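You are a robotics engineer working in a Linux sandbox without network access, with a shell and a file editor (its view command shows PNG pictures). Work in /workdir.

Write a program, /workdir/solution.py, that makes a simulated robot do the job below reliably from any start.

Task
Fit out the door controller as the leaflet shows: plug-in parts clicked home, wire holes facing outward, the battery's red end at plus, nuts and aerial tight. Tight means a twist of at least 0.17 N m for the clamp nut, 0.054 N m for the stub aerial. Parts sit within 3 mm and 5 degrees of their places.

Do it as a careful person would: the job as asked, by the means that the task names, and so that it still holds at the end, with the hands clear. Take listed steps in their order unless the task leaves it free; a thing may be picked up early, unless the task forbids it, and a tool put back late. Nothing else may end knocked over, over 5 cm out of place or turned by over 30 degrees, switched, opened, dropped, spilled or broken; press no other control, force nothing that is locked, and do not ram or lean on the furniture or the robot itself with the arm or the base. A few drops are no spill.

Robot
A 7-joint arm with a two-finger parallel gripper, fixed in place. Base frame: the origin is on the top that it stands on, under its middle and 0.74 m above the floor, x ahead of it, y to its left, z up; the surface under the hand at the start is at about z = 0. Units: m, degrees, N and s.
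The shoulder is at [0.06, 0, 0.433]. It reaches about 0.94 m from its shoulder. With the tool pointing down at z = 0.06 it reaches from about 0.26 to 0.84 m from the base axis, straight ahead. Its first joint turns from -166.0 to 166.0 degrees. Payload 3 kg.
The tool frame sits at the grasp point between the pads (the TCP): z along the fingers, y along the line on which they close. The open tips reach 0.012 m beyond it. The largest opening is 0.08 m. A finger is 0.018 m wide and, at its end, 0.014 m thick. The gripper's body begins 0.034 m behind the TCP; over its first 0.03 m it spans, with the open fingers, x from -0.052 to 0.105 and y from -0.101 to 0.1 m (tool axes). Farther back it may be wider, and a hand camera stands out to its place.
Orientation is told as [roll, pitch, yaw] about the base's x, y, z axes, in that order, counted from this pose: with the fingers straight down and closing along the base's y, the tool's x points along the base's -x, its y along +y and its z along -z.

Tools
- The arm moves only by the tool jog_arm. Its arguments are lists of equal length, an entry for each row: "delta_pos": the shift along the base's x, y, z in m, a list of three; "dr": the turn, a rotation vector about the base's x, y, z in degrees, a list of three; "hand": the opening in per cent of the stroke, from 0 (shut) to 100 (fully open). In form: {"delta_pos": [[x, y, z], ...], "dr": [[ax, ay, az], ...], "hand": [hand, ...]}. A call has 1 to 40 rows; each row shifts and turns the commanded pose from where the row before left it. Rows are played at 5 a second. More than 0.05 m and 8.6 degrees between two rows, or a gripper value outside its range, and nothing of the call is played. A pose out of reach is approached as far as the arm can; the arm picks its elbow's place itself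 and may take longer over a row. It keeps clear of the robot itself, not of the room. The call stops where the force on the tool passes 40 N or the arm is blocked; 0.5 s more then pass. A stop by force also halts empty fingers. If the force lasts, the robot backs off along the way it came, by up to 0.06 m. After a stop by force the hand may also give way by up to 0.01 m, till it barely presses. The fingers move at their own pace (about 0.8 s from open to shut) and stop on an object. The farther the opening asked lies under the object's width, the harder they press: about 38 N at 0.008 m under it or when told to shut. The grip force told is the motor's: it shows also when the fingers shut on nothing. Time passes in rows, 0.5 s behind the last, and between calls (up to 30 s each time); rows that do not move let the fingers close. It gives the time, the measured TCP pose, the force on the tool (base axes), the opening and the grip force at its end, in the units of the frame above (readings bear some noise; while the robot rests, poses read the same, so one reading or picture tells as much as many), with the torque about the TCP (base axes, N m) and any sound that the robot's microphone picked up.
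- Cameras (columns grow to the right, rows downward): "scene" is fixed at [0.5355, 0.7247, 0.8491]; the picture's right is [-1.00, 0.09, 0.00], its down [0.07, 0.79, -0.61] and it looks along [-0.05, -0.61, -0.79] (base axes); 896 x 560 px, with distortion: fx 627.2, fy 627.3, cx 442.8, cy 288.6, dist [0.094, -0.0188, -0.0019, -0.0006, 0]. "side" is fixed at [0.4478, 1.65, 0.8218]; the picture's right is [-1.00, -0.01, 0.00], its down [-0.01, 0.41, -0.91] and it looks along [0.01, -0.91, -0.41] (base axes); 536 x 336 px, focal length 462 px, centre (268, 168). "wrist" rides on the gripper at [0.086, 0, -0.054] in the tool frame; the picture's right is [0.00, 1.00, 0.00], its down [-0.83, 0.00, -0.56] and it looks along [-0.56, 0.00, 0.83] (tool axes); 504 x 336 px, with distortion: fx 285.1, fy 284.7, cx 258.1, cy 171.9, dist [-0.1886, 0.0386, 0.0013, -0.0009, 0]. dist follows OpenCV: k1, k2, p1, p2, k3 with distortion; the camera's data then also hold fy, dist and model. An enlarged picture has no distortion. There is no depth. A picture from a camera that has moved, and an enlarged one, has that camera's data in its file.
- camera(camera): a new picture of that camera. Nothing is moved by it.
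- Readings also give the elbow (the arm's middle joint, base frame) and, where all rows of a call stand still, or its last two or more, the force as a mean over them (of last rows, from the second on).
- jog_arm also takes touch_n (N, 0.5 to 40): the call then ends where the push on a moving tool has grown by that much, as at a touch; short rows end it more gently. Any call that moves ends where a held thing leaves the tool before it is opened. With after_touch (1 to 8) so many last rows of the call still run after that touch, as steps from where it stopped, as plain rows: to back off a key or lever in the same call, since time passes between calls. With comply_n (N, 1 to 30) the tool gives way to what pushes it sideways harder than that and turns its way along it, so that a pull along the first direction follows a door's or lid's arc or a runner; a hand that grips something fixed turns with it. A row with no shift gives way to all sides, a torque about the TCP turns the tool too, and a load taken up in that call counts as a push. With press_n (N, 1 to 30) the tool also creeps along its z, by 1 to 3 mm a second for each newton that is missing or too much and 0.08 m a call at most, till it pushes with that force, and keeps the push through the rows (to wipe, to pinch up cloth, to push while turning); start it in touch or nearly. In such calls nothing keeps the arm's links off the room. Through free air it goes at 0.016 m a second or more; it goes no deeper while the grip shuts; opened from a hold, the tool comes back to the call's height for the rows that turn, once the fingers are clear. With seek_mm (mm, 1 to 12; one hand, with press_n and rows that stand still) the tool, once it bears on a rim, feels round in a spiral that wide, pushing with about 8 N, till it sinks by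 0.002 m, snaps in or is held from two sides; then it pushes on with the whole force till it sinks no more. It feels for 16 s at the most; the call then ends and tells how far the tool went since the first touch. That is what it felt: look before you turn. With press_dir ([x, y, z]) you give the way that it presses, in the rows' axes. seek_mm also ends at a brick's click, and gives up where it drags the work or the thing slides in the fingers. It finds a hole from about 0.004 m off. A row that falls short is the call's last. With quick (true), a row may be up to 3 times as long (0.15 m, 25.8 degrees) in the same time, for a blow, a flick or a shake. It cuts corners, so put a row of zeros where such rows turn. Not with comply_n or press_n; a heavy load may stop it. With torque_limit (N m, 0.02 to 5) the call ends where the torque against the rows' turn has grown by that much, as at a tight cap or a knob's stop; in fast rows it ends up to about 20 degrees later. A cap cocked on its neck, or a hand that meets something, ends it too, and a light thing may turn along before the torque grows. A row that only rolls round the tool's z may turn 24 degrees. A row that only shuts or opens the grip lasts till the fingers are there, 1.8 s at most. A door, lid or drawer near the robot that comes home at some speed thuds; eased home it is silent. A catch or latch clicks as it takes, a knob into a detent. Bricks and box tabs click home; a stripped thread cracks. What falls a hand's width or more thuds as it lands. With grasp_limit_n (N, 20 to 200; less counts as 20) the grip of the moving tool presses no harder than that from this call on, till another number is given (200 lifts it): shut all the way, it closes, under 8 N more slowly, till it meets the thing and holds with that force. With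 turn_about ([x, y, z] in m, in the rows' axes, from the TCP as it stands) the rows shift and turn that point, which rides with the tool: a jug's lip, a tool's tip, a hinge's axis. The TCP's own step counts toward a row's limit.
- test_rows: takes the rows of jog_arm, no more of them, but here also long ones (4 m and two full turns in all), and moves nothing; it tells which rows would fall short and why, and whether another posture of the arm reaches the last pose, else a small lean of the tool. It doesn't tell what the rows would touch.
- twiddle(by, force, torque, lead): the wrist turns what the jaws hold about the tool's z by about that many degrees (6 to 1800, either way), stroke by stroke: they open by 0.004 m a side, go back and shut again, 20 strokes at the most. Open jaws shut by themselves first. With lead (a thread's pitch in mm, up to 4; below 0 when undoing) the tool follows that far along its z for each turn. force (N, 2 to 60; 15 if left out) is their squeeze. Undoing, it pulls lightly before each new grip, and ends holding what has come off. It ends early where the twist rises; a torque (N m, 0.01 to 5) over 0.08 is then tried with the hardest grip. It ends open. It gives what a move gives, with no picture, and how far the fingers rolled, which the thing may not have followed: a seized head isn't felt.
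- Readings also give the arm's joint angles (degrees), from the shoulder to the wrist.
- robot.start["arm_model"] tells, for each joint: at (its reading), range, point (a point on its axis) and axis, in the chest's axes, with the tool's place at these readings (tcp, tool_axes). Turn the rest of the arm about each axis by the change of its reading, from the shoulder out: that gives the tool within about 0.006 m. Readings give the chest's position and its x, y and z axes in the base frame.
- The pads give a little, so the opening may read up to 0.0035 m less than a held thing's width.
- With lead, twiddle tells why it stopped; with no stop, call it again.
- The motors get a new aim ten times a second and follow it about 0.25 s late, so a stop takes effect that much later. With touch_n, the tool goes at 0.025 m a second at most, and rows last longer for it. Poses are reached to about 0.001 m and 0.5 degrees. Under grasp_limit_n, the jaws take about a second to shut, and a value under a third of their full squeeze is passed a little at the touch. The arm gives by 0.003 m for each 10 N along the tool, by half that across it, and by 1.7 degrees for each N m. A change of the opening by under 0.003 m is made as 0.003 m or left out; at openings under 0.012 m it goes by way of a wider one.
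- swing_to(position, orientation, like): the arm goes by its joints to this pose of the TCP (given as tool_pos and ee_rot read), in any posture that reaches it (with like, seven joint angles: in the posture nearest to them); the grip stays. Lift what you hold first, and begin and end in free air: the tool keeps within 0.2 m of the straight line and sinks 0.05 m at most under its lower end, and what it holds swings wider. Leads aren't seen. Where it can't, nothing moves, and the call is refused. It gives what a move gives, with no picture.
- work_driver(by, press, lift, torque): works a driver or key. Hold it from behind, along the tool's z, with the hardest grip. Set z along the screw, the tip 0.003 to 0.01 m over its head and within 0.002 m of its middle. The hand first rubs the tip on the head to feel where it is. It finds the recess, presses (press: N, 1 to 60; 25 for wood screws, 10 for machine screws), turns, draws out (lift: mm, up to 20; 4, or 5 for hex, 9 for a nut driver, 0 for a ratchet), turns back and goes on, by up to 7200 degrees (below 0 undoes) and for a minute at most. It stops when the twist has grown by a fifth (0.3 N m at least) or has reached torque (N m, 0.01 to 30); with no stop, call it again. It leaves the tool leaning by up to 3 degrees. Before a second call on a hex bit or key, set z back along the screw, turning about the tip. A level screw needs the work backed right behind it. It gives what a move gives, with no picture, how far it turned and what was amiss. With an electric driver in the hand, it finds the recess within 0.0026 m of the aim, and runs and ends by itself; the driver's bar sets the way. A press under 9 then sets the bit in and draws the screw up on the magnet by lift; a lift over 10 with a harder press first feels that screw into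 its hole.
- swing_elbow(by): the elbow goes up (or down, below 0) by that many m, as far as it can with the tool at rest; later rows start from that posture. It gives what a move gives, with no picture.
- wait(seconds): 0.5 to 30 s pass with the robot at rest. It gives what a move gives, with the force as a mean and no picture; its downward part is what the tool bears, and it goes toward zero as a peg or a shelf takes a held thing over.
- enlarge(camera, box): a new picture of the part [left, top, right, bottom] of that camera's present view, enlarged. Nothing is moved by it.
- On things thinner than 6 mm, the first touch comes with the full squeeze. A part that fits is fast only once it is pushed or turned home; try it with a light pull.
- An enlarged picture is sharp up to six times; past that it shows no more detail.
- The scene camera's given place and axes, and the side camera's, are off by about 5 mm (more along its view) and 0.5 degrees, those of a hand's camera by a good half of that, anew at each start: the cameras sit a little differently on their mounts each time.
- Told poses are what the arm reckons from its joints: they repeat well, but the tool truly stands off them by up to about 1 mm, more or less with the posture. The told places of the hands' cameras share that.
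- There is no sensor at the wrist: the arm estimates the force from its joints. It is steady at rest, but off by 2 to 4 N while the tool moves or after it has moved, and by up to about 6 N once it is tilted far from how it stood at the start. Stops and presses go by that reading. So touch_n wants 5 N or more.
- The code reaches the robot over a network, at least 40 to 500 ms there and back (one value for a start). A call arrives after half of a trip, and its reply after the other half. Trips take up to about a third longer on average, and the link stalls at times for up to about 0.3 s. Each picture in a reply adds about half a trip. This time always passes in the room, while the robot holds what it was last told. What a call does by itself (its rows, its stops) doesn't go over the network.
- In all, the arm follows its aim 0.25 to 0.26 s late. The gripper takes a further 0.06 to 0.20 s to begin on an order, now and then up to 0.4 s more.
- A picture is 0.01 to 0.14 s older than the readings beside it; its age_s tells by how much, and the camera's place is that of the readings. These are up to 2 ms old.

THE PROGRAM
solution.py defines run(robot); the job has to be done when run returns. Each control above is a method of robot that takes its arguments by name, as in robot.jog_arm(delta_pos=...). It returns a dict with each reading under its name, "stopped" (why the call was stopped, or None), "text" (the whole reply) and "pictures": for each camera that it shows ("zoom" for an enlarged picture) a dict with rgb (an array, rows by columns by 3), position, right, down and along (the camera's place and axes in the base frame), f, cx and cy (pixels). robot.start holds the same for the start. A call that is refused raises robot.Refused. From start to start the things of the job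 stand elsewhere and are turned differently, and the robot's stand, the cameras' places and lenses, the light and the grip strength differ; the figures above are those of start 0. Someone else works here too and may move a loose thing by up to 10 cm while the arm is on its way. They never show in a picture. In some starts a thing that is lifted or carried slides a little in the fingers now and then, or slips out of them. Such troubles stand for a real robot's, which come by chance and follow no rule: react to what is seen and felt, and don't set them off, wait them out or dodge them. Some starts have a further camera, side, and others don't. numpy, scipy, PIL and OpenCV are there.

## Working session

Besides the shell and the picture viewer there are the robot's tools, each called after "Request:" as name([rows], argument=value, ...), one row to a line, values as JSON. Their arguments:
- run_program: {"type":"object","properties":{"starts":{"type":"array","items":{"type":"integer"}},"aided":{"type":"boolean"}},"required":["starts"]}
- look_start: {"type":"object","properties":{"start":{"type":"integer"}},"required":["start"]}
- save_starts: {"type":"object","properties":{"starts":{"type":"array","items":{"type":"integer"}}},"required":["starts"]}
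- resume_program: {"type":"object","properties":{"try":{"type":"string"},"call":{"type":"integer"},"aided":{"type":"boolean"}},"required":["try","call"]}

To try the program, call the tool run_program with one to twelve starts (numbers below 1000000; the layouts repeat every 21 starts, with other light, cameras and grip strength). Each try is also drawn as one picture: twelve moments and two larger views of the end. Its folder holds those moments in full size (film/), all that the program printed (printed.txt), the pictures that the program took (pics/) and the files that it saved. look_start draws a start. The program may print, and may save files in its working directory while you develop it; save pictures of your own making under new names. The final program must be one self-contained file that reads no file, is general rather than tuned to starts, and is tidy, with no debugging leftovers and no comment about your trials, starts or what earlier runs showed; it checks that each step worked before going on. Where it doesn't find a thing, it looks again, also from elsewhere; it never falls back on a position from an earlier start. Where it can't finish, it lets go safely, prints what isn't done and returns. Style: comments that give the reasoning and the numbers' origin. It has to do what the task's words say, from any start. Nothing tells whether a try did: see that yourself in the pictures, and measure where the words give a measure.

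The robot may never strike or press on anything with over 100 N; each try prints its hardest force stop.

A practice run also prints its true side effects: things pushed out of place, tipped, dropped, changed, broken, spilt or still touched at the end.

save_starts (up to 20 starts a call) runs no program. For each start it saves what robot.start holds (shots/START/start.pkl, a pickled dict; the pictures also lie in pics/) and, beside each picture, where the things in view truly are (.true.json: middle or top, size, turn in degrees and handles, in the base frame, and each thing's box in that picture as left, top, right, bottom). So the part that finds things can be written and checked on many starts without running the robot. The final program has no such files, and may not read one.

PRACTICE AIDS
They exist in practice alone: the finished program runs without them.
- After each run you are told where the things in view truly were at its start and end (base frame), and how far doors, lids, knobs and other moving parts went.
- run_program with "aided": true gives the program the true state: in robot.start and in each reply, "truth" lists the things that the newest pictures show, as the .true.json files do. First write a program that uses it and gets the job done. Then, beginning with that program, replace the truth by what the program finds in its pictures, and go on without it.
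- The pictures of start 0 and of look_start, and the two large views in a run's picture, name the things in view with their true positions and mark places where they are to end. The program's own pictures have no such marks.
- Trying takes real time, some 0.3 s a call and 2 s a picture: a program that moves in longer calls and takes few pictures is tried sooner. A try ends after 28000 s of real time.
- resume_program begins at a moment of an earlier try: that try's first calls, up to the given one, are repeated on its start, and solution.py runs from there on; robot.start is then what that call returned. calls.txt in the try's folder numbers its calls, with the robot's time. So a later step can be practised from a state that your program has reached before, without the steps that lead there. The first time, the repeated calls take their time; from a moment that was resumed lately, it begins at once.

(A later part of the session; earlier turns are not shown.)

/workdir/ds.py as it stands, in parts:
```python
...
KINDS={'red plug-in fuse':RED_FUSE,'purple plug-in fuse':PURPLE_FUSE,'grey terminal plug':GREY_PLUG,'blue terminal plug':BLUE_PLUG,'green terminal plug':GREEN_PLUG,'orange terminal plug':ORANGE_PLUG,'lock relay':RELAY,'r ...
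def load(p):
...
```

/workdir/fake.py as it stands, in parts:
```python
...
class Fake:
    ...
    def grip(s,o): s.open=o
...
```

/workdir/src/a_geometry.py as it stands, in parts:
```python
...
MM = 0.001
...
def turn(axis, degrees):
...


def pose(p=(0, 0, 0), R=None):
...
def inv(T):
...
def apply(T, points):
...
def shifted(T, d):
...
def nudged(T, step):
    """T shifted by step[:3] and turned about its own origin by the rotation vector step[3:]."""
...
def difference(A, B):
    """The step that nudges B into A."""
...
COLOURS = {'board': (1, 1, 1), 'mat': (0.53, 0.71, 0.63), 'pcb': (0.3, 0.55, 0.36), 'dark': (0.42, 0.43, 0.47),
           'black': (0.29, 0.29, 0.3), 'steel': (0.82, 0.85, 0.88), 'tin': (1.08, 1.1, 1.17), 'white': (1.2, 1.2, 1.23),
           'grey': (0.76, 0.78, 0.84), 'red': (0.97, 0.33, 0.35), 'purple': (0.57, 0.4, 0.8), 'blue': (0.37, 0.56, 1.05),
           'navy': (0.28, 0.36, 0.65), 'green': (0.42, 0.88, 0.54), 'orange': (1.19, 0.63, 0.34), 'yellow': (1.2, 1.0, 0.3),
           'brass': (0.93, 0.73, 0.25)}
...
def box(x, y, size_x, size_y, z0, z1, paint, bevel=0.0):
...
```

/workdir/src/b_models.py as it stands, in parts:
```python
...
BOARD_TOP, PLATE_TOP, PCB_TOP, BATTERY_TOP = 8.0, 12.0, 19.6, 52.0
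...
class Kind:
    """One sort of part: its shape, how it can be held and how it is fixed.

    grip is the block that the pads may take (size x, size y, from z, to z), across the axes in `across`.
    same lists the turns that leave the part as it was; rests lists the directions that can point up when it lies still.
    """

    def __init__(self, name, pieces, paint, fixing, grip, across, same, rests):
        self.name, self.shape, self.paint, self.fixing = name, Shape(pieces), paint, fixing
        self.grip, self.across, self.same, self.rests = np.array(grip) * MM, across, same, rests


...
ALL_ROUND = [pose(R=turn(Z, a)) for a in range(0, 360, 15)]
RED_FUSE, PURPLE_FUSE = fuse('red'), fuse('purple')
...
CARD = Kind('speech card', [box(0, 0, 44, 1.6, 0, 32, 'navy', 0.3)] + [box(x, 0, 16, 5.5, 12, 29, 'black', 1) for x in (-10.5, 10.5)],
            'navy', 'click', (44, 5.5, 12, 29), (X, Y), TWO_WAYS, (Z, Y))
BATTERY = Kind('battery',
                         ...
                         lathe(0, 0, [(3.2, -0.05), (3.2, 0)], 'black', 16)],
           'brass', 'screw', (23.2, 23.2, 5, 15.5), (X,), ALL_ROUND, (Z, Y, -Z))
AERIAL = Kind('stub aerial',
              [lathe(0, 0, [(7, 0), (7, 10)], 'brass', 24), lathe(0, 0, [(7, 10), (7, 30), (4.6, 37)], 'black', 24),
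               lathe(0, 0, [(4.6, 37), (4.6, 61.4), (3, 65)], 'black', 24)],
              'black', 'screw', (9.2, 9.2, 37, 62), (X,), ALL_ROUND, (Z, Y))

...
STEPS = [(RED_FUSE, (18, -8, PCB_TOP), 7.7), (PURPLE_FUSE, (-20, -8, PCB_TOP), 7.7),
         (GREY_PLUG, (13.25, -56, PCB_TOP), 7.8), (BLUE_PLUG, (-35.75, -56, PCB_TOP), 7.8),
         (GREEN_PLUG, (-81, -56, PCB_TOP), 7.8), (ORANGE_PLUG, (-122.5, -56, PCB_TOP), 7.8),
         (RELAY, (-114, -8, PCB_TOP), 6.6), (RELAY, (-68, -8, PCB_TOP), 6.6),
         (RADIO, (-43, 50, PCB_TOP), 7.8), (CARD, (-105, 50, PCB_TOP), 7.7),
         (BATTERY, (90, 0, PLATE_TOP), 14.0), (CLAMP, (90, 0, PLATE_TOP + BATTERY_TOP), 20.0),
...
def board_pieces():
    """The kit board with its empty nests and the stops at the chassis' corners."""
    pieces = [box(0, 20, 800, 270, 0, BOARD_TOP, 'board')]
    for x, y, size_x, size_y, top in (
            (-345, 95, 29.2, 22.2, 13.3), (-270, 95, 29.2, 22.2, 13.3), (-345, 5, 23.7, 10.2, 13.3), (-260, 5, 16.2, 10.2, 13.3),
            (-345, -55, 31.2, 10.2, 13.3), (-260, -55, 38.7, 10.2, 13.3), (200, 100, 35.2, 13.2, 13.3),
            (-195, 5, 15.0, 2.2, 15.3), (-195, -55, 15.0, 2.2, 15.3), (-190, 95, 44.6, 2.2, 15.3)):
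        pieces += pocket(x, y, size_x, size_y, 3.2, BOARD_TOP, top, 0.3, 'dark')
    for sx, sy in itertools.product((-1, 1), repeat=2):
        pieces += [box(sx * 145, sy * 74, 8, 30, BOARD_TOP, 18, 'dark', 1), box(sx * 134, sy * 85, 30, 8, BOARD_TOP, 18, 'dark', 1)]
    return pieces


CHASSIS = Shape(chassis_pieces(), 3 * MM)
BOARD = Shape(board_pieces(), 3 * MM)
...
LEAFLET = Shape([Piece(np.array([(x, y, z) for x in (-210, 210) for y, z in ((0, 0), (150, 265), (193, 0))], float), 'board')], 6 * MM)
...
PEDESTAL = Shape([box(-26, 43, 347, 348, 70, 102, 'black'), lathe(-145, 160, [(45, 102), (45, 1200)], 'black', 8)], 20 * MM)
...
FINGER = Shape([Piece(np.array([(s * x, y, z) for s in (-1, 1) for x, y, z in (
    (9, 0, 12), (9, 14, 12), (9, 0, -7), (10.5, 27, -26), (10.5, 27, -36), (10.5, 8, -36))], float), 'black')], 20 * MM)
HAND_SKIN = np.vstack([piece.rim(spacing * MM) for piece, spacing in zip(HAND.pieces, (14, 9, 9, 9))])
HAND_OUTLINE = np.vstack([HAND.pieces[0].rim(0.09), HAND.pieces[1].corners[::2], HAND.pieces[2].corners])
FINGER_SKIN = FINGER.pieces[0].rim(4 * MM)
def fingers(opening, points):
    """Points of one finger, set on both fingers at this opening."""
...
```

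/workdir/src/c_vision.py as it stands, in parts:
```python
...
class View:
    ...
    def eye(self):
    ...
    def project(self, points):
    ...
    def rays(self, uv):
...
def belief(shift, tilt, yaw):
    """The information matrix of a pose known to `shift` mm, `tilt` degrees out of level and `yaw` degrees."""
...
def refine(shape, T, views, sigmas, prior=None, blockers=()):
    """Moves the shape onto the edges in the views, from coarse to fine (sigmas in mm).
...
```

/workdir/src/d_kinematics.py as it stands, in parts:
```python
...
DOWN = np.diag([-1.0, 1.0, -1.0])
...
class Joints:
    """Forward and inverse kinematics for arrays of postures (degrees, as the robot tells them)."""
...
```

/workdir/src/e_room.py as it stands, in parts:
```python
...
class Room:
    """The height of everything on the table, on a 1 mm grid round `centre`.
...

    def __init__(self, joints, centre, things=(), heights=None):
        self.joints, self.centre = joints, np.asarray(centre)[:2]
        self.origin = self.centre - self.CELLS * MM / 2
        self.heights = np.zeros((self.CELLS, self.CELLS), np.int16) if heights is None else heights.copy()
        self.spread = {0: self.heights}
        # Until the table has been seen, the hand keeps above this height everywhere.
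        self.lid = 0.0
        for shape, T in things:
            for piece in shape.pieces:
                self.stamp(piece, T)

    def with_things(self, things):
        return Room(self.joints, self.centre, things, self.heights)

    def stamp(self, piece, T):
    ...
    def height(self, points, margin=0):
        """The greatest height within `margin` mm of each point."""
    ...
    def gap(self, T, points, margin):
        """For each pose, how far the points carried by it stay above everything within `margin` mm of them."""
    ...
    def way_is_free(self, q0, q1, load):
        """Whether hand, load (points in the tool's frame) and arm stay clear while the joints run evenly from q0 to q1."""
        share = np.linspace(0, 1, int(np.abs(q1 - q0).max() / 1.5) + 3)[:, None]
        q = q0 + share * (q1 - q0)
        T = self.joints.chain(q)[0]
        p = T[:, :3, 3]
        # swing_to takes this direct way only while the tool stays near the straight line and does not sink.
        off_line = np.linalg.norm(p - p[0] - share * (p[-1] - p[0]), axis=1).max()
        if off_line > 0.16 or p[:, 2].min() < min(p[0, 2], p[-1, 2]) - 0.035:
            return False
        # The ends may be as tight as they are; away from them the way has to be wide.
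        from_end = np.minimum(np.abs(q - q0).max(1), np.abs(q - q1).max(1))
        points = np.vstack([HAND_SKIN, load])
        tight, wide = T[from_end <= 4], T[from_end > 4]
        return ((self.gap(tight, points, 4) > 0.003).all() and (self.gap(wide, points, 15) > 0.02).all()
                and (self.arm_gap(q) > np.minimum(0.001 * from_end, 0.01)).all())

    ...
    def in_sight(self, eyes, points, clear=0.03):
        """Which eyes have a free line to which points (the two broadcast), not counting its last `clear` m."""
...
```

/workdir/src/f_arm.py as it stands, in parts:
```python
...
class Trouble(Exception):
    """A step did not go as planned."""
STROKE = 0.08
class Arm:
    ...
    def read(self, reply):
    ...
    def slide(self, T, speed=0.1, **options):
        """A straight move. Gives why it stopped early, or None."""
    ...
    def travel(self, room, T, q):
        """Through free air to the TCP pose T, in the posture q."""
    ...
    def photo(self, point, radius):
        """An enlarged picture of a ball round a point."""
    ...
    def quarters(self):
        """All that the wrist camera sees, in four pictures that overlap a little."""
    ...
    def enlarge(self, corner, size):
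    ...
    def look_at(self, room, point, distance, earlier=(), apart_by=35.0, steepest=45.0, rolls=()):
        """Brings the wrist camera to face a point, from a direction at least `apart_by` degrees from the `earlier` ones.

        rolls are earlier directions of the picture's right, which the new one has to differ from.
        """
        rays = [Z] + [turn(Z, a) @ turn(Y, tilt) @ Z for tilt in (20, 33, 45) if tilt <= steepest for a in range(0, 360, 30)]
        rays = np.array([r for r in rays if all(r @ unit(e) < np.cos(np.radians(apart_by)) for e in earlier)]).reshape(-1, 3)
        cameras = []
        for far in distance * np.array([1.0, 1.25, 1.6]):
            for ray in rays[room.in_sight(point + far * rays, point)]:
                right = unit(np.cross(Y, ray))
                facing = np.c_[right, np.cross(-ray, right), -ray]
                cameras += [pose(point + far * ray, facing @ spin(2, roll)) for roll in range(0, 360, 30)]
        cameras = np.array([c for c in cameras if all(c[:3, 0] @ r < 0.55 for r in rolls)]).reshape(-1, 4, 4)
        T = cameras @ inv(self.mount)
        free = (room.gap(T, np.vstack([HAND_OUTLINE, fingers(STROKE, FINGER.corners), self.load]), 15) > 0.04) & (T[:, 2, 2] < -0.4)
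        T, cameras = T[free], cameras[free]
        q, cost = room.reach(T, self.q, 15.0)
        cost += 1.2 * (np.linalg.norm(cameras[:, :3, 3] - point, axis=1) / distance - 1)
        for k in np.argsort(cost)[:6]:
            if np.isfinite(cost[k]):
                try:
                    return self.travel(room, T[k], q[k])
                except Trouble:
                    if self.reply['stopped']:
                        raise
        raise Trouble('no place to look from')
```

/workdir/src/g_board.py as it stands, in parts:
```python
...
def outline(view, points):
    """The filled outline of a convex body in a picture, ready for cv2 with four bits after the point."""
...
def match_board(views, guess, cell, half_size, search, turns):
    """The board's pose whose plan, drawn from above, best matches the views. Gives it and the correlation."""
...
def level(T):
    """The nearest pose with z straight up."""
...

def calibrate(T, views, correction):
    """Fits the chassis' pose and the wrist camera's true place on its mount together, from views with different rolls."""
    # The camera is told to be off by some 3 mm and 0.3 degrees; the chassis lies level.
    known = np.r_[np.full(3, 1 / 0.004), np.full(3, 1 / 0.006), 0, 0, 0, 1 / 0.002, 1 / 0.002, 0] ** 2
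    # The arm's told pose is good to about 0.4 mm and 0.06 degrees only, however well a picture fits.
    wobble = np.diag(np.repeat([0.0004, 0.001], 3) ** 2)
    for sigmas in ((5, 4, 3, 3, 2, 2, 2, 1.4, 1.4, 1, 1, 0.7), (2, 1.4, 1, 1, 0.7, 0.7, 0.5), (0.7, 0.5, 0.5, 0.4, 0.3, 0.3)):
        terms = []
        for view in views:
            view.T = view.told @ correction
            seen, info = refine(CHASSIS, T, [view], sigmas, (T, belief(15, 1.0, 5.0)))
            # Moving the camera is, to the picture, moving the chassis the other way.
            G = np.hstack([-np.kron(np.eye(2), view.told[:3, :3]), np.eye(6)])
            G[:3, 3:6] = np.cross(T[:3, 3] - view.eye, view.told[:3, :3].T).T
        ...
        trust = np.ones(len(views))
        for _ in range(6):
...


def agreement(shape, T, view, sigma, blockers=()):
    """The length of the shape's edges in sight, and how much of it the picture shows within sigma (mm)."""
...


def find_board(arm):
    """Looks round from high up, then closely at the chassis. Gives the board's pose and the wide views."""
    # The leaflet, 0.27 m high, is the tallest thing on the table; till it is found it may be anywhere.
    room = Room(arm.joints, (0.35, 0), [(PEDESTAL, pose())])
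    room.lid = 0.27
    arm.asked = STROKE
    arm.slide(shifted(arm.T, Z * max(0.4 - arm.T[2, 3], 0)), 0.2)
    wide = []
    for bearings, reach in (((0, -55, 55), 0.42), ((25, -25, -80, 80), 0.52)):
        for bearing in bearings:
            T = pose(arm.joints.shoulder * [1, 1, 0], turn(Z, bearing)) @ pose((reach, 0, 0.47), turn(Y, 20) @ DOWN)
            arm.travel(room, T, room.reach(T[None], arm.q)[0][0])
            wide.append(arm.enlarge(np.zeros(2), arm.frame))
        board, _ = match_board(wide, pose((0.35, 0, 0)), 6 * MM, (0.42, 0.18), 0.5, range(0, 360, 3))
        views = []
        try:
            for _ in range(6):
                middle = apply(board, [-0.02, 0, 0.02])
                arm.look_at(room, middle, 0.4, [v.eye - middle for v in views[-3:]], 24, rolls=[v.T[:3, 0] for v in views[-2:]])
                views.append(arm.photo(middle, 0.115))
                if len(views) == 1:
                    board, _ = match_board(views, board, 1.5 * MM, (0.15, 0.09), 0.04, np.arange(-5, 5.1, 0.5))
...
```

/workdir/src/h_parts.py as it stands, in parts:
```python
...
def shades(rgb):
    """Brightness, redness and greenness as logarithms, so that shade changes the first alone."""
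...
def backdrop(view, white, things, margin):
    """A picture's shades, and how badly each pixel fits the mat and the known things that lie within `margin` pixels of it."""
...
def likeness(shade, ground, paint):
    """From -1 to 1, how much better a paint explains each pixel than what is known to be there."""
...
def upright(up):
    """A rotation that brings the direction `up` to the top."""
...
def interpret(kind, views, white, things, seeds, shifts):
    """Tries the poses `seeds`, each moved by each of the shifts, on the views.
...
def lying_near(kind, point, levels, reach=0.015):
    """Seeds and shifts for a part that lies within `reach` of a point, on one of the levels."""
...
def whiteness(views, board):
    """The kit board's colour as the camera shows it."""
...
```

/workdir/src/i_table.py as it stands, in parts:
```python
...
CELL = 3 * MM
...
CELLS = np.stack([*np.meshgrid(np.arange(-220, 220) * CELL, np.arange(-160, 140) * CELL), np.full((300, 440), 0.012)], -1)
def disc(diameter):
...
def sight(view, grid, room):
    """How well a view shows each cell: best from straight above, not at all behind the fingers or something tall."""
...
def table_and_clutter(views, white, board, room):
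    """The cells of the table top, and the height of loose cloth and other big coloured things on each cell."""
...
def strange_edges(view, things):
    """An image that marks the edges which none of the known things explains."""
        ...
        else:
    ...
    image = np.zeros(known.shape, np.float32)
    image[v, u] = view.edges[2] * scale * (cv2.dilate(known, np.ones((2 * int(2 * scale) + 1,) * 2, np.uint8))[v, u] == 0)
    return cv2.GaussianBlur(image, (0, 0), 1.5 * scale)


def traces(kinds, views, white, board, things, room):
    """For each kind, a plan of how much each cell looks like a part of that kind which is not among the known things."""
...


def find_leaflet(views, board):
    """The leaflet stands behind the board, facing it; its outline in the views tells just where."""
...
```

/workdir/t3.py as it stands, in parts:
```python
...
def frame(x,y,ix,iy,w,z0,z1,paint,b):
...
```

View /workdir/v/m1.png

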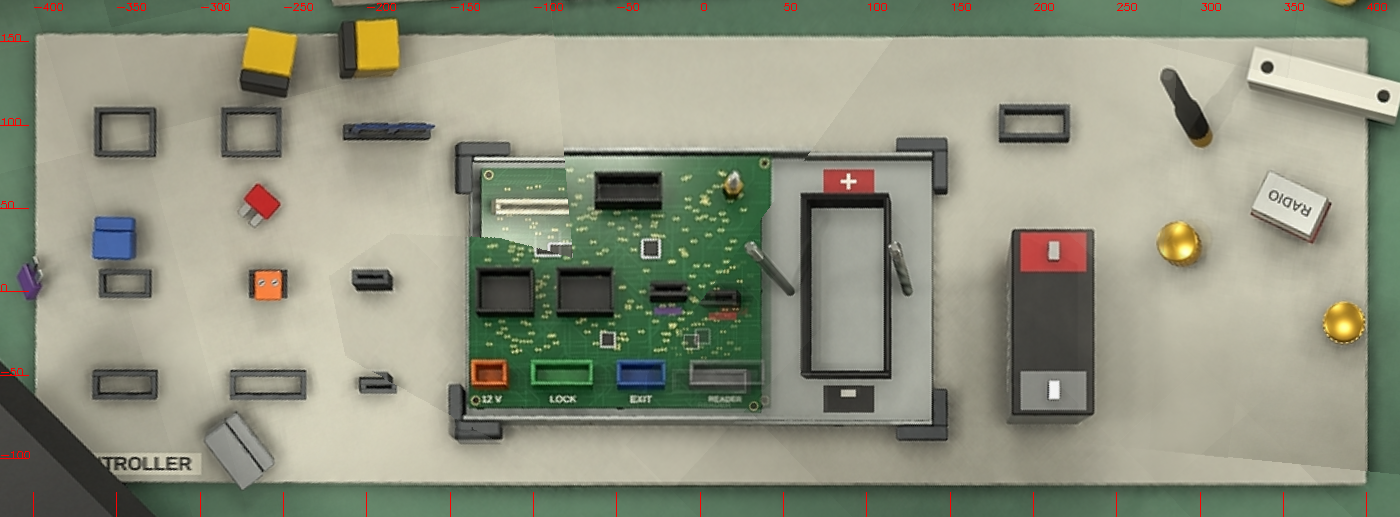

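```bash
cd /workdir && python3 - <<'E'
p='src/b_models.py';s=open(p).read()
s=s.replace('''    """The kit board with its empty nests and the stops at the chassis' corners."""
    pieces = [box(0, 20, 800, 270, 0, BOARD_TOP, 'board')]''','''    """The kit board with its label, its empty nests and the stops at the chassis' corners."""
    pieces = [box(0, 20, 800, 270, 0, BOARD_TOP, 'board'), box(-347, -103.5, 96, 14, BOARD_TOP, 8.05, 'dark')]''')
s=s.replace("(23.2, 23.2, 5, 15.5), (X,)","(23.2, 6, 5, 15.5), (X,)").replace("(9.2, 9.2, 37, 62), (X,)","(9.2, 6, 37, 62), (X,)")
s=s.replace("grip is the block that the pads may take (size x, size y, from z, to z), across the axes in `across`.","grip is the block that the pads may take (size x, size y, from z, to z), across the axes in `across`; on a round\n    part it is a narrow strip, since a pad touches that along a line.")
s=s.replace("'navy', 'click', (44, 5.5, 12, 29), (X, Y)","'navy', 'click', (37, 5.5, 12, 29), (Y,)")
open(p,'w').write(s)

p='src/e_room.py';s=open(p).read()
s=s.replace("def __init__(self, joints, centre, things=(), heights=None):","def __init__(self, joints, centre, things=(), heights=None, lid=0.0):")
s=s.replace("""        # Until the table has been seen, the hand keeps above this height everywhere.
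        self.lid = 0.0
""","""        # The lid is the height of whatever may stand anywhere without being known.
        self.lid = lid
""")
s=s.replace("""    def with_things(self, things):
        return Room(self.joints, self.centre, things, self.heights)
""","""    def with_things(self, things, lid=0.0):
        return Room(self.joints, self.centre, things, self.heights, lid)

    def spots(self, every=1):
        \"\"\"The middles of the cells, at their heights.\"\"\"
        x, y = np.meshgrid(*(self.origin[:, None] + (np.arange(0, self.CELLS, every) + 0.5) * MM), indexing='ij')
        return np.stack([x, y, self.heights[::every, ::every] * self.UNIT], -1)
""")
open(p,'w').write(s)

p='src/g_board.py';s=open(p).read()
a=s.index("def calibrate(");b=s.index("def agreement(")
s=s[:a]+'''def calibrate(T, stations, correction):
    """Fits the chassis' pose and the wrist camera's true place on its mount together.

    Each station is a list of views from one pose of the camera; the stations differ in tilt and roll.
    """
    # The camera is told to be off by some 3 mm and 0.3 degrees; the chassis lies level.
    known = np.r_[np.full(3, 1 / 0.004), np.full(3, 1 / 0.006), 0, 0, 0, 1 / 0.001, 1 / 0.001, 0] ** 2
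    # The arm's told pose is good to about 0.4 mm and 0.06 degrees only, however well a picture fits.
    wobble = np.diag(np.repeat([0.0004, 0.001], 3) ** 2)
    for sigmas in ((5, 4, 3, 3, 2, 2, 2, 1.4, 1.4, 1, 1, 0.7), (2, 1.4, 1, 1, 0.7, 0.7, 0.5, 0.5), (0.7, 0.5, 0.5, 0.4, 0.3, 0.3, 0.25)):
        terms = []
        for views in stations:
            told = views[0].told
            for view in views:
                view.T = view.told @ correction
            seen, info = refine(CHASSIS, T, views, sigmas, (T, belief(15, 1.0, 5.0)))
            # Moving the camera is, to the picture, moving the chassis the other way.
            G = np.hstack([-np.kron(np.eye(2), told[:3, :3]), np.eye(6)])
            G[:3, 3:6] = np.cross(T[:3, 3] - views[0].eye, told[:3, :3].T).T
            terms.append((G, np.linalg.solve(np.eye(6) + info @ wobble, info), difference(seen, T)))
        trust = np.ones(len(stations))
        for _ in range(6):
            A = np.diag(known) + sum(w * G.T @ W @ G for w, (G, W, _) in zip(trust, terms))
            b = sum(w * G.T @ W @ d for w, (G, W, d) in zip(trust, terms))
            step = np.linalg.solve(A, b - known * np.r_[difference(correction, pose()), difference(T, level(T))])
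            # A station whose fit went astray loses its say.
            trust = np.array([1 / (1 + (d - G @ step) @ W @ (d - G @ step) / 20) for G, W, d in terms])
        correction, T = nudged(correction, step[:6]), nudged(T, step[6:])
    return level(T), correction


'''+s[b:s.index("def find_board(")]+'''def find_board(arm):
    """Looks round from high up, then at the chassis. Gives the board's pose to a few mm, and the views."""
    # The leaflet, 0.27 m high, is the tallest thing on the table; till it is found it may be anywhere.
    room = Room(arm.joints, (0.35, 0), [(PEDESTAL, pose())], lid=0.27)
    arm.asked = STROKE
    arm.slide(shifted(arm.T, Z * max(0.4 - arm.T[2, 3], 0)), 0.2)
    wide = []
    for bearings, reach in (((0, -55, 55), 0.42), ((25, -25, -80, 80), 0.52)):
        for bearing in bearings:
            T = pose(arm.joints.shoulder * [1, 1, 0], turn(Z, bearing)) @ pose((reach, 0, 0.47), turn(Y, 20) @ DOWN)
            arm.travel(room, T, room.reach(T[None], arm.q)[0][0])
            wide.append(arm.enlarge(np.zeros(2), arm.frame))
        board, _ = match_board(wide, pose((0.35, 0, 0)), 6 * MM, (0.42, 0.18), 0.5, range(0, 360, 3))
        middle = apply(board, [0, 0, 0.02])
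        if arm.look_at(room, middle, 0.4, steepest=20) or arm.look_at(room, middle, 0.4):
            board, score = match_board([arm.photo(middle, 0.13)], board, 1.5 * MM, (0.15, 0.09), 0.04, np.arange(-5, 5.1, 0.5))
            # The chassis' plan correlates by about 0.8 with its picture, and by far less with anything else.
            if score > 0.55:
                return board, wide + [arm.enlarge(np.zeros(2), arm.frame)]
    raise Trouble('the chassis is not to be seen')
'''
open(p,'w').write(s)

p='src/f_arm.py';s=open(p).read()
s=s.replace("""        rolls are earlier directions of the picture's right, which the new one has to differ from.
""","""        rolls are earlier directions of the picture's right, which the new one has to differ from. Tells whether it got there.
""")
s=s.replace("""                    return self.travel(room, T[k], q[k])
""","""                    self.travel(room, T[k], q[k])
                    return True
""").replace("        raise Trouble('no place to look from')\n","        return False\n")
s=s.replace("""        for far in distance * np.array([1.0, 1.25, 1.6]):
            for ray in rays[room.in_sight(point + far * rays, point)]:
""","""        for far in distance * np.array([1.0, 1.25, 1.6]):
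            # What stands beside the point must not hide the point's surroundings either.
            round_it = point + 0.015 * np.array([Z / 2, X, Y, -X, -Y])[:, None]
            clear = room.in_sight(point + far * rays, round_it).sum(0)
            for ray in rays[clear >= max(clear.max(initial=0) - 1, 2)]:
""")
open(p,'w').write(s)

p='src/i_table.py';s=open(p).read()
s=s.replace("""            for piece in shape.pieces:
                for a, b in""","""            # The second piece is the label, whose print is no news.
            cv2.fillConvexPoly(known, outline(view, apply(T, shape.pieces[1].corners)), 1, shift=4)
            for piece in shape.pieces:
                for a, b in""").replace("2 * int(2 * scale) + 1","2 * int(2.5 * scale) + 1")
a=s.index("def traces(");b=s.index("def find_leaflet(")
s=s[:a]+'''class Glance:
    """What a view shows on the cells of the plan, set against the things that never move."""

    def __init__(self, view, white, board, things, room):
        grid = apply(board, CELLS)
        grid[..., 2] = np.maximum(grid[..., 2], np.minimum(room.height(grid), 0.03))
        share = sight(view, grid, room)
        self.view, self.cells = view, np.nonzero(share)
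        self.pixels = tuple(view.project(grid[self.cells]).round().astype(np.int16).T[::-1])
        shade, ground = backdrop(view, white, things, 2.5 * MM * view.f / view.eye[2])
        self.share, self.shade, self.ground = share[self.cells], shade[self.pixels], ground[self.pixels]
        self.edges = strange_edges(view, things)[self.pixels]


def trace(kind, glances, others):
    """A plan of how much each cell looks like a part of this kind, leaving out the other parts that are known."""
    total, weight = np.zeros(CELLS.shape[:2]), np.full(CELLS.shape[:2], 0.02)
    # Grey, white and black parts hardly stand out from the board and its shadows, so their edges have to count too.
    pale = np.hypot(*shades(COLOURS[kind.paint])[1:]) < 0.1
    for glance in glances:
        view = glance.view
        covered = np.zeros(view.rgb.shape[:2], np.uint8)
        for shape, T in others:
            cv2.fillConvexPoly(covered, outline(view, apply(T, shape.middle + (shape.corners - shape.middle) * (1 + 0.009 / shape.size))), 1, shift=4)
        found = np.maximum(likeness(glance.shade, glance.ground, kind.paint), 0) + 4 * pale * glance.edges
        total[glance.cells] += glance.share * found * (1 - covered[glance.pixels])
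        weight[glance.cells] += glance.share
    # A spot of the part's size counts, a wide patch such as a cloth does not.
    size = 0.4 * kind.shape.radius / CELL
    return cv2.GaussianBlur(total / weight, (0, 0), size) - cv2.GaussianBlur(total / weight, (0, 0), 2.5 * size)


'''+s[b:]
open(p,'w').write(s)
E
cat > src/j_bench.py <<'E'


# ---------------------------------------------------------------- knowing where everything is

class Part:
    """One part of the job: its pose T where that is known, and its seat in the board's frame."""

    def __init__(self, kind, seat, entry):
        self.kind, self.seat, self.entry = kind, pose(np.array(seat) * MM), entry * MM
        self.T, self.fitted = None, False

    @property
    def middle(self):
        return apply(self.T, self.kind.shape.middle)


class Bench:
    """Finds the board, trues the camera on the chassis, and keeps track of the parts."""

    # In transit the hand passes over any small part, wherever it may have been moved to.
    LID = 0.045

    def __init__(self, arm):
        self.arm, self.parts = arm, [Part(*step) for step in STEPS]
        self.board, wide = find_board(arm)
        self.leaflet, self.white = find_leaflet(wide, self.board), whiteness(wide, self.board)
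        self.bare = Room(arm.joints, self.board[:3, 3], self.fixed())
        self.table, self.heap = table_and_clutter(wide, self.white, self.board, self.bare)
        views = self.survey(self.bare.with_things((), 0.16))
        self.map_clutter(wide + views)
        self.true_up()
        for view in wide + views:
            view.T = view.told @ arm.correction
        self.leaflet, self.white = find_leaflet(wide + views, self.board), whiteness(views, self.board)
        self.bare = Room(arm.joints, self.board[:3, 3], self.fixed())
        self.map_clutter(wide + views)
        self.glances = self.glance(views)

    def fixed(self):
        return [(BOARD, self.board), (CHASSIS, self.board), (LEAFLET, self.leaflet), (PEDESTAL, pose())]

    def others(self, but=()):
        return [(part.kind.shape, part.T) for part in self.parts if part.T is not None and part not in but]

    def room(self, but=(), lid=0.0):
        return self.cluttered.with_things(self.others(but), lid)

    def transit(self, but=()):
        """The room for free moves; while a tall part is missing, it may stand anywhere."""
        tall = [BOARD_TOP * MM + part.kind.shape.size[2] for part in self.parts if part.T is None and part not in but]
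        return self.room(but, max([self.LID] + tall))

    def on_plan(self, plan, points):
        """The values of a plan at points of the table."""
        cell = ((apply(inv(self.board), points) - CELLS[0, 0])[..., :2] / CELL).round().astype(int)
        return plan[cell[..., 1].clip(0, plan.shape[0] - 1), cell[..., 0].clip(0, plan.shape[1] - 1)]

    def map_clutter(self, views):
        self.table, self.heap = table_and_clutter(views, self.white, self.board, self.bare)
        heap = self.on_plan(self.heap * ndimage.binary_dilation(self.table, disc(0.06)), self.bare.spots(2))
        self.cluttered = self.bare.with_things(())
        self.cluttered.heights[:] = np.maximum(self.bare.heights, np.kron(heap / Room.UNIT, np.ones((2, 2))))

    def glance(self, views):
        return [Glance(view, self.white, self.board, self.fixed(), self.bare) for view in views]

    def survey(self, room, shift=0.0):
        """Pictures of the table, taken until the part of it round the board has been seen about twice."""
        grid = apply(self.board, CELLS)
        wanted = (np.abs(CELLS[..., 0]) < 0.52) & (np.abs(CELLS[..., 1] + 0.02) < 0.27) & (self.heap == 0) & (self.bare.height(grid, 8) < 0.016)
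        need, views = 1.0 * wanted, []
        for _ in range(9):
            pull = cv2.GaussianBlur(need, (0, 0), 0.07 / CELL) * wanted
            if pull.max() < 0.06:
                break
            target = grid.reshape(-1, 3)[pull.argmax()] + shift * self.board[:3, 0]
            if self.arm.look_at(room, target, 0.4, steepest=20) or self.arm.look_at(room, target, 0.4):
                views += self.arm.quarters()
                need = np.maximum(need - np.minimum(np.max([sight(view, grid, self.bare) for view in views[-4:]], 0), 0.7), 0)
            need *= 1 - 0.6 * (np.linalg.norm(grid - target, axis=-1) < 0.1)
        return views

    def true_up(self):
        """Looks at the chassis from all round, which gives its pose and the camera's to some tenths of a mm."""
        arm, room, stations = self.arm, self.transit(), []
        middle = apply(self.board, [-0.02, 0, 0.02])
        for _ in range(7):
            earlier = [Z] + [views[0].eye - middle for views in stations[-4:]]
            if (arm.look_at(room, middle, 0.24, earlier, 30, rolls=[views[0].T[:3, 0] for views in stations[-1:]])
                    or arm.look_at(room, middle, 0.24, earlier[-1:], 18)):
                stations.append([arm.photo(apply(self.board, [x, 0, 0.02]), 0.06) for x in (-0.085, 0.01, 0.095)])
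        if len(stations) < 3:
            raise Trouble('the chassis cannot be seen from enough sides')
        self.board, arm.correction = calibrate(self.board, stations, arm.correction)

    def levels(self, point):
        """The heights on which a part near a point may rest."""
        near = self.bare.height(point + np.array(list(itertools.product(np.arange(-20, 21, 4), np.arange(-20, 21, 4), [0]))) * MM)
        low, high = near.min(), min(near.max(), 0.028)
        return np.linspace(low, high, int(np.ceil(max(high - low, 0) / 0.005)) + 1)

    def study(self, part, point, reach):
        """Looks at a place from two to four sides. Tells whether the part is there, and then notes how it lies."""
        arm, kind, room, views = self.arm, part.kind, self.transit([part]), []
        things = self.fixed() + self.others([part])
        for count in (2, 3, 4):
            while len(views) < count:
                earlier = [view.eye - point for view in views]
                if not (arm.look_at(room, point, 0.22, earlier, 40) or arm.look_at(room, point, 0.25, earlier, 12)):
                    break
                views.append(arm.photo(point, 1.3 * kind.shape.radius + reach))
            if not views:
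                return False
            T, lead, (edges, paint) = interpret(kind, views, self.white, things, *lying_near(kind, point, self.levels(point), reach))
            if edges > 0.5 and paint > 0 and lead > 15 * len(views) or len(views) < count or edges < 0.3 or paint < -0.3:
                break
            point = apply(T, kind.shape.middle)
        found = edges > 0.42 and paint > -0.15
        part.T = T if found else None
        return found

    def search(self, part, glances, tries):
        """Studies the places in the glances that look most like the part."""
        grid = apply(self.board, CELLS)
        # Rims of cloth look like many things, so they come last.
        plan = trace(part.kind, glances, self.others([part])) * self.table * np.where(ndimage.binary_dilation(self.heap > 0, disc(0.04)), 0.45, 1)
        plan *= (self.heap < 0.04) & (self.bare.height(grid) < 0.09)
        for _ in range(tries):
            if plan.max() < 0.03:
                break
            point = grid.reshape(-1, 3)[plan.argmax()]
            point = np.r_[point[:2], self.levels(point).mean() + part.kind.shape.size.min() / 2]
            if self.study(part, point, 0.015 if part.kind is not AERIAL else 0.027):
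                return True
            plan *= np.linalg.norm((grid - point)[..., :2], axis=-1) > 0.012 + 0.4 * part.kind.shape.radius
        return False

    def take_stock(self):
        """Finds the parts, the gaudy and the big ones first: each one found makes the others easier to tell."""
        order = ['blue', 'green', 'purple', 'yellow', 'orange', 'black', 'red', 'brass', 'navy', 'tin', 'white', 'grey']
        for tries in (2, 5):
            for part in sorted(self.parts, key=lambda part: order.index(part.kind.paint)):
                if part.T is None:
                    self.search(part, self.glances, tries)

    def find_again(self, part, point):
        """Finds a part that is not where it was: first close to a point, then anywhere on the table."""
        part.T = None
        if self.arm.look_at(self.transit(), point, 0.36, steepest=20) or self.arm.look_at(self.transit(), point, 0.36):
            if self.search(part, self.glance(self.arm.quarters()), 2):
                return
        for shift in (0.0, 0.06):
            if self.search(part, self.glance(self.survey(self.transit(), shift)), 5):
                return
        raise Trouble(f'the {part.kind.name} is not to be found')
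E
cat > src/k_plan.py <<'E'


# ---------------------------------------------------------------- choosing grasps

# The pad's face in the tool's x and z: its middle and half its size.
PAD_MIDDLE, PAD_HALF = 3 * MM, 8.75 * MM
STEEPEST = 62  # degrees; with more lean the hand would meet the table before the fingers do


class Grasps:
    """All ways to hold a kind of part: TCP poses in its frame, turned in steps of 5 degrees about the closing axis."""

    def __init__(self, kind):
        size = np.r_[kind.grip[:2], kind.grip[3] - kind.grip[2]]
        centre = Z * kind.grip[2:].mean()
        rows = []
        for group, (axis, sign, angle) in enumerate(itertools.product(kind.across, (1, -1), range(0, 360, 5))):
            side = np.cross(Z, axis)
            along = turn(axis, angle) @ -Z
            R = np.c_[np.cross(sign * axis, along), sign * axis, along]
            extents = abs(size @ side), size[2]
            face = np.array([u * extents[0] * side + v * extents[1] * Z for u, v in itertools.product(np.linspace(-0.45, 0.45, 10), repeat=2)])
            # The pads may sit off the face's middle, towards the hand, to keep the finger tips off the ground.
            offsets = []
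            for direction, extent in zip((side, Z), extents):
                steps = np.arange(0, extent / 2 + 1.4 * PAD_HALF, np.clip(extent / 7, MM, 6 * MM))
                square = abs(along @ direction) < 0.2
                offsets.append(np.outer(np.r_[steps, -steps[1:]] if square else -np.sign(along @ direction) * steps, direction))
            pads = (offsets[0][:, None] + offsets[1]).reshape(-1, 3)
            touched = (np.abs((face - pads[:, None]) @ R[:, ::2]) < PAD_HALF).all(-1)
            share = touched.mean(1) * extents[0] * extents[1] / min(extents[0] * extents[1], 170 * MM ** 2)
            # A grip far from the middle lets the part's weight, or the push into its seat, turn it between the pads.
            lever = touched @ face / np.maximum(touched.sum(1), 1)[:, None]
            lever = np.abs(lever @ side) + 0.3 * np.abs(lever[:, 2])
            palm = (kind.shape.corners @ along).min() - (centre + pads) @ along + PAD_MIDDLE > -0.028
            for k in np.flatnonzero((share > 0.2) & palm):
                rows.append((pose(centre + pads[k] - PAD_MIDDLE * along, R), size @ axis, group, 0.8 * (1 - min(share[k], 1)) ** 2 + 25 * lever[k]))
        self.T, self.width, self.group, self.cost = (np.array(column) for column in zip(*rows))


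grasps = functools.cache(Grasps)


def spread(width, taking):
    """The opening round a part: 4 mm a side to take it, 2 mm to let go. Under 12 mm the jaws would overshoot."""
    return max(width + (0.008 if taking else 0.004), 0.013)


def crowding(room, T, width, opening, shut_room=None):
    """A cost for each TCP pose: zero with plenty of room round hand and fingers, infinite where they would touch."""
    cost = np.full(len(T), np.inf)
    i = np.flatnonzero(room.gap(T, np.vstack([fingers(opening, FINGER.corners), HAND_OUTLINE]), 1) > 0.0007)
    i = i[room.gap(T[i], fingers(opening, FINGER_SKIN), 1) > 0.0007]
    i = i[(shut_room or room).gap(T[i], fingers(width, FINGER_SKIN[FINGER_SKIN[:, 1] < 3 * MM]), 0) > 0.0005]
    body = room.gap(T[i], HAND_SKIN, 5)
    i, body = i[body > 0.0025], body[body > 0.0025]
    tips = room.gap(T[i], fingers(opening, FINGER_SKIN[FINGER_SKIN[:, 2] > -0.012]), 3)
    cost[i] = 0.3 * np.clip(1 - tips / 0.003, 0, 1) + 0.5 * np.clip(1 - body / 0.012, 0, 1) ** 2
    return cost


def fit(room, ways, T, taking, allowed=True, shut_room=None, reach=True):
    """The cost of each grasp on a part at T (one pose, or one for each grasp)."""
    hands = T @ ways.T
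    cost = np.full(len(hands), np.inf)
    usable = allowed & (hands[:, 2, 2] < -np.cos(np.radians(STEEPEST))) & (np.abs(hands[:, 2, 1]) < 0.4)
    for width in np.unique(ways.width[usable]):
        i = np.flatnonzero(usable & (ways.width == width))
        cost[i] = crowding(room, hands[i], width, spread(width, taking), shut_room)
    i = np.flatnonzero(np.isfinite(cost))
    if reach and len(i):
        # Grasps of one attitude lie within a few mm of each other, so the arm is tried for one of them.
        _, first, member = np.unique(ways.group[i], return_index=True, return_inverse=True)
        cost[i] += room.reach(hands[i[first]])[1][member]
    return cost


def grounded(shape, T, z):
    """The poses T raised or lowered until the shape's lowest corner is at the height z."""
    return shifted(T, Z * (z - (shape.corners @ T[..., 2, :3, None])[..., 0].min(-1) - T[..., 2, 3])[..., None])


def tipped(kind, ways, T, degrees):
    """For each grasp, the part's pose when it is set down short of T by a tilt that spares the hand as much lean."""
    hands = T @ ways.T
    axes = hands[:, :3, 1] * np.sign(hands[:, 2, :1])
    poses = np.tile(T, (len(hands), 1, 1))
    poses[:, :3, :3] = Rotation.from_rotvec(np.radians(degrees) * axes).as_matrix() @ T[:3, :3]
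    poses[:, :3, 3] = apply(T, kind.shape.middle) - poses[:, :3, :3] @ kind.shape.middle
    return grounded(kind.shape, poses, apply(T, kind.shape.corners)[:, 2].min())


class Stage:
    """A way to lay a part down on open ground, and what each grasp costs there to put it and to take it."""

    # A part that is let go up to 10 degrees short of its rest falls into it; the narrowest, a plug's nose, tips at 14.
    TILTS = np.array([0, 5, 10])

    def __init__(self, kind, T, guess=None):
        self.kind, self.T, self.sure = kind, T, False
        # Until it is worked out, a stage is taken to cost a little more than on an empty table.
        if guess:
            self.put, self.take = guess.put + 0.3, guess.take + 0.3

    def work_out(self, room, allowed=True, reach=True):
        ways = grasps(self.kind)
        self.take = fit(room, ways, self.T, True, allowed, reach=reach)
        leaning = allowed & ((self.T @ ways.T)[:, 2, 2] > -0.87)
        puts = [self.take] + [fit(room, ways, tipped(self.kind, ways, self.T, tilt), True, leaning, reach=reach) + 0.003 * tilt ** 2 for tilt in self.TILTS[1:]]
        self.put, self.tilt, self.sure = np.min(puts, 0), self.TILTS[np.argmin(puts, 0)], True
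        return self


@functools.cache
def open_stages(kind):
    """The part's rests on an empty table. A fuse or card on its blades is no rest."""
    empty = Room(None, (0, 0))
    rests = [up for up in kind.rests if up[2] < 1 or kind not in (RED_FUSE, PURPLE_FUSE, CARD)]
    return [Stage(kind, grounded(kind.shape, pose(-upright(up) @ kind.shape.middle, upright(up)), 0)).work_out(empty, reach=False) for up in rests]


def variants(kind, T):
    """The poses that describe the same part; for a round one, starting from that with its x level."""
    if kind.same is ALL_ROUND and abs(T[2, 2]) < 0.998:
        T = T @ pose(R=turn(Z, -np.degrees(np.arctan2(T[2, 0], T[2, 1]))))
    return [T @ S for S in kind.same]


def seat_costs(kind, room, seat):
    """The cost of each grasp for the move into the seat, for each of the poses in which the part fits it."""
    ways = grasps(kind)
    lean = np.degrees(np.arccos(np.abs(ways.T[:, 2, 2]).clip(0, 1)))
    if kind.fixing == 'screw':
        # The wrist turns about the tool's own axis, so that has to be the thread's.
        allowed = (lean < 1) & (np.hypot(ways.T[:, 0, 3], ways.T[:, 1, 3]) < 0.1 * MM)
    else:
        allowed = lean < (STEEPEST if kind.fixing == 'click' else 21)
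    seats = [seat @ S for S in kind.same]
    return seats, np.array([fit(room, ways, T, False, allowed) + lean / 70 for T in seats])


def plan(part, room, room_with, seat, spots, shunned):
    """The first move of the cheapest series of at most four that takes a part to its seat.

    Gives the part's pose now, the grasp's index, the pose to put it in and whether that is the seat; or None.
    shunned lists TCP poses that have failed before.
    """
    kind, ways = part.kind, grasps(part.kind)
    seats, into = seat_costs(kind, room, seat)
    starts = variants(kind, part.T)
    out = np.array([fit(room_with, ways, T, True, shut_room=room) for T in starts])
    for row, T in zip(out, starts):
        for hand in shunned:
            row += 0.6 * (np.abs(T @ ways.T - hand)[:, :3].max((1, 2)) < 0.2)
    stages = [Stage(kind, pose(spot, turn(Z, yaw)) @ stage.T, stage) for spot in spots for yaw in range(0, 360, 30) for stage in open_stages(kind)]
    own, seated = ways.cost + 1, into.min(0)
    for _ in range(40):
        put, take = (np.array([getattr(stage, name) for stage in stages], np.float32).reshape(-1, len(own)) for name in ('put', 'take'))
        # held[n][g] is the cost from holding the part by grasp g to its seat with at most n stops, lying[n][k] from stage k.
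        held, lying = [seated], []
        for _ in range(3):
            lying.append((take + (own + held[-1]).astype(np.float32)).min(1))
            held.append(np.minimum(seated, (put + lying[-1][:, None]).min(0, initial=np.inf)))
        total = out.min(0) + own + held[-1]
        if not np.isfinite(total.min()):
            return None
        first = g = total.argmin()
        stops = []
        for n in (2, 1, 0):
            if held[n + 1][g] >= seated[g]:
                break
            stops.append(stages[(put[:, g] + lying[n]).argmin()])
            g = (stops[-1].take + own + held[n]).argmin()
        doubtful = [stage for stage in stops if not stage.sure]
        if not doubtful:
            goal = tipped(kind, ways, stops[0].T, stops[0].tilt[first])[first] if stops else seats[into[:, first].argmin()]
            return starts[out[:, first].argmin()], first, goal, not stops
        doubtful[0].work_out(room, np.isfinite(doubtful[0].put))
    return None
E
cat > t14.py <<'E'
from ds import *
import sys
J=Joints(pickle.load(open('shots/0/start.pkl','rb')))
print(len(HAND_SKIN),len(FINGER_SKIN),len(HAND_OUTLINE))
for k in KINDS.values():
    t0=time.time();w=grasps(k);t1=time.time();S=open_stages(k);print(k.name,len(w.T),round(t1-t0,1),round(time.time()-t1,1),[(int(np.isfinite(s.take).sum()),int(np.isfinite(s.put).sum())) for s in S])
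E
export OMP_NUM_THREADS=1 OPENBLAS_NUM_THREADS=1; python3 t14.py
```

```text
684 367 27
red fuse 20200 0.5 0.8 [(362, 372), (1276, 1276), (2384, 2384)]
purple fuse 20200 0.5 0.8 [(362, 372), (1276, 1276), (2384, 2384)]
grey plug 12896 0.4 2.0 [(3432, 3432), (1142, 1148), (1050, 1056), (1644, 1644), (1644, 1644), (2186, 2215)]
blue plug 13564 0.4 1.9 [(3608, 3608), (1142, 1148), (1050, 1056), (1484, 1487), (1484, 1487), (2270, 2293)]
green plug 13020 0.4 1.9 [(3470, 3470), (1142, 1148), (1050, 1056), (1590, 1590), (1590, 1590), (2190, 2213)]
orange plug 14280 0.4 1.2 [(3800, 3800), (1142, 1148), (1050, 1056), (1024, 1033), (1024, 1033), (2366, 2383)]
relay 11284 0.2 0.9 [(3132, 3132), (1288, 1291), (1456, 1456), (2700, 2716)]
radio module 13748 0.3 0.9 [(3390, 3408), (1202, 1258), (1760, 1764), (1946, 1946)]
speech card 5736 0.1 0.0 [(0, 0)]
battery 7260 0.1 0.3 [(2436, 2436), (0, 0), (0, 0)]
battery clamp 11684 0.2 0.2 [(1274, 1414), (0, 0)]
clamp nut 15180 0.3 0.9 [(3006, 3028), (3360, 3360), (1370, 1420)]
stub aerial 6230 0.2 0.4 [(2704, 2704), (842, 930)]
```

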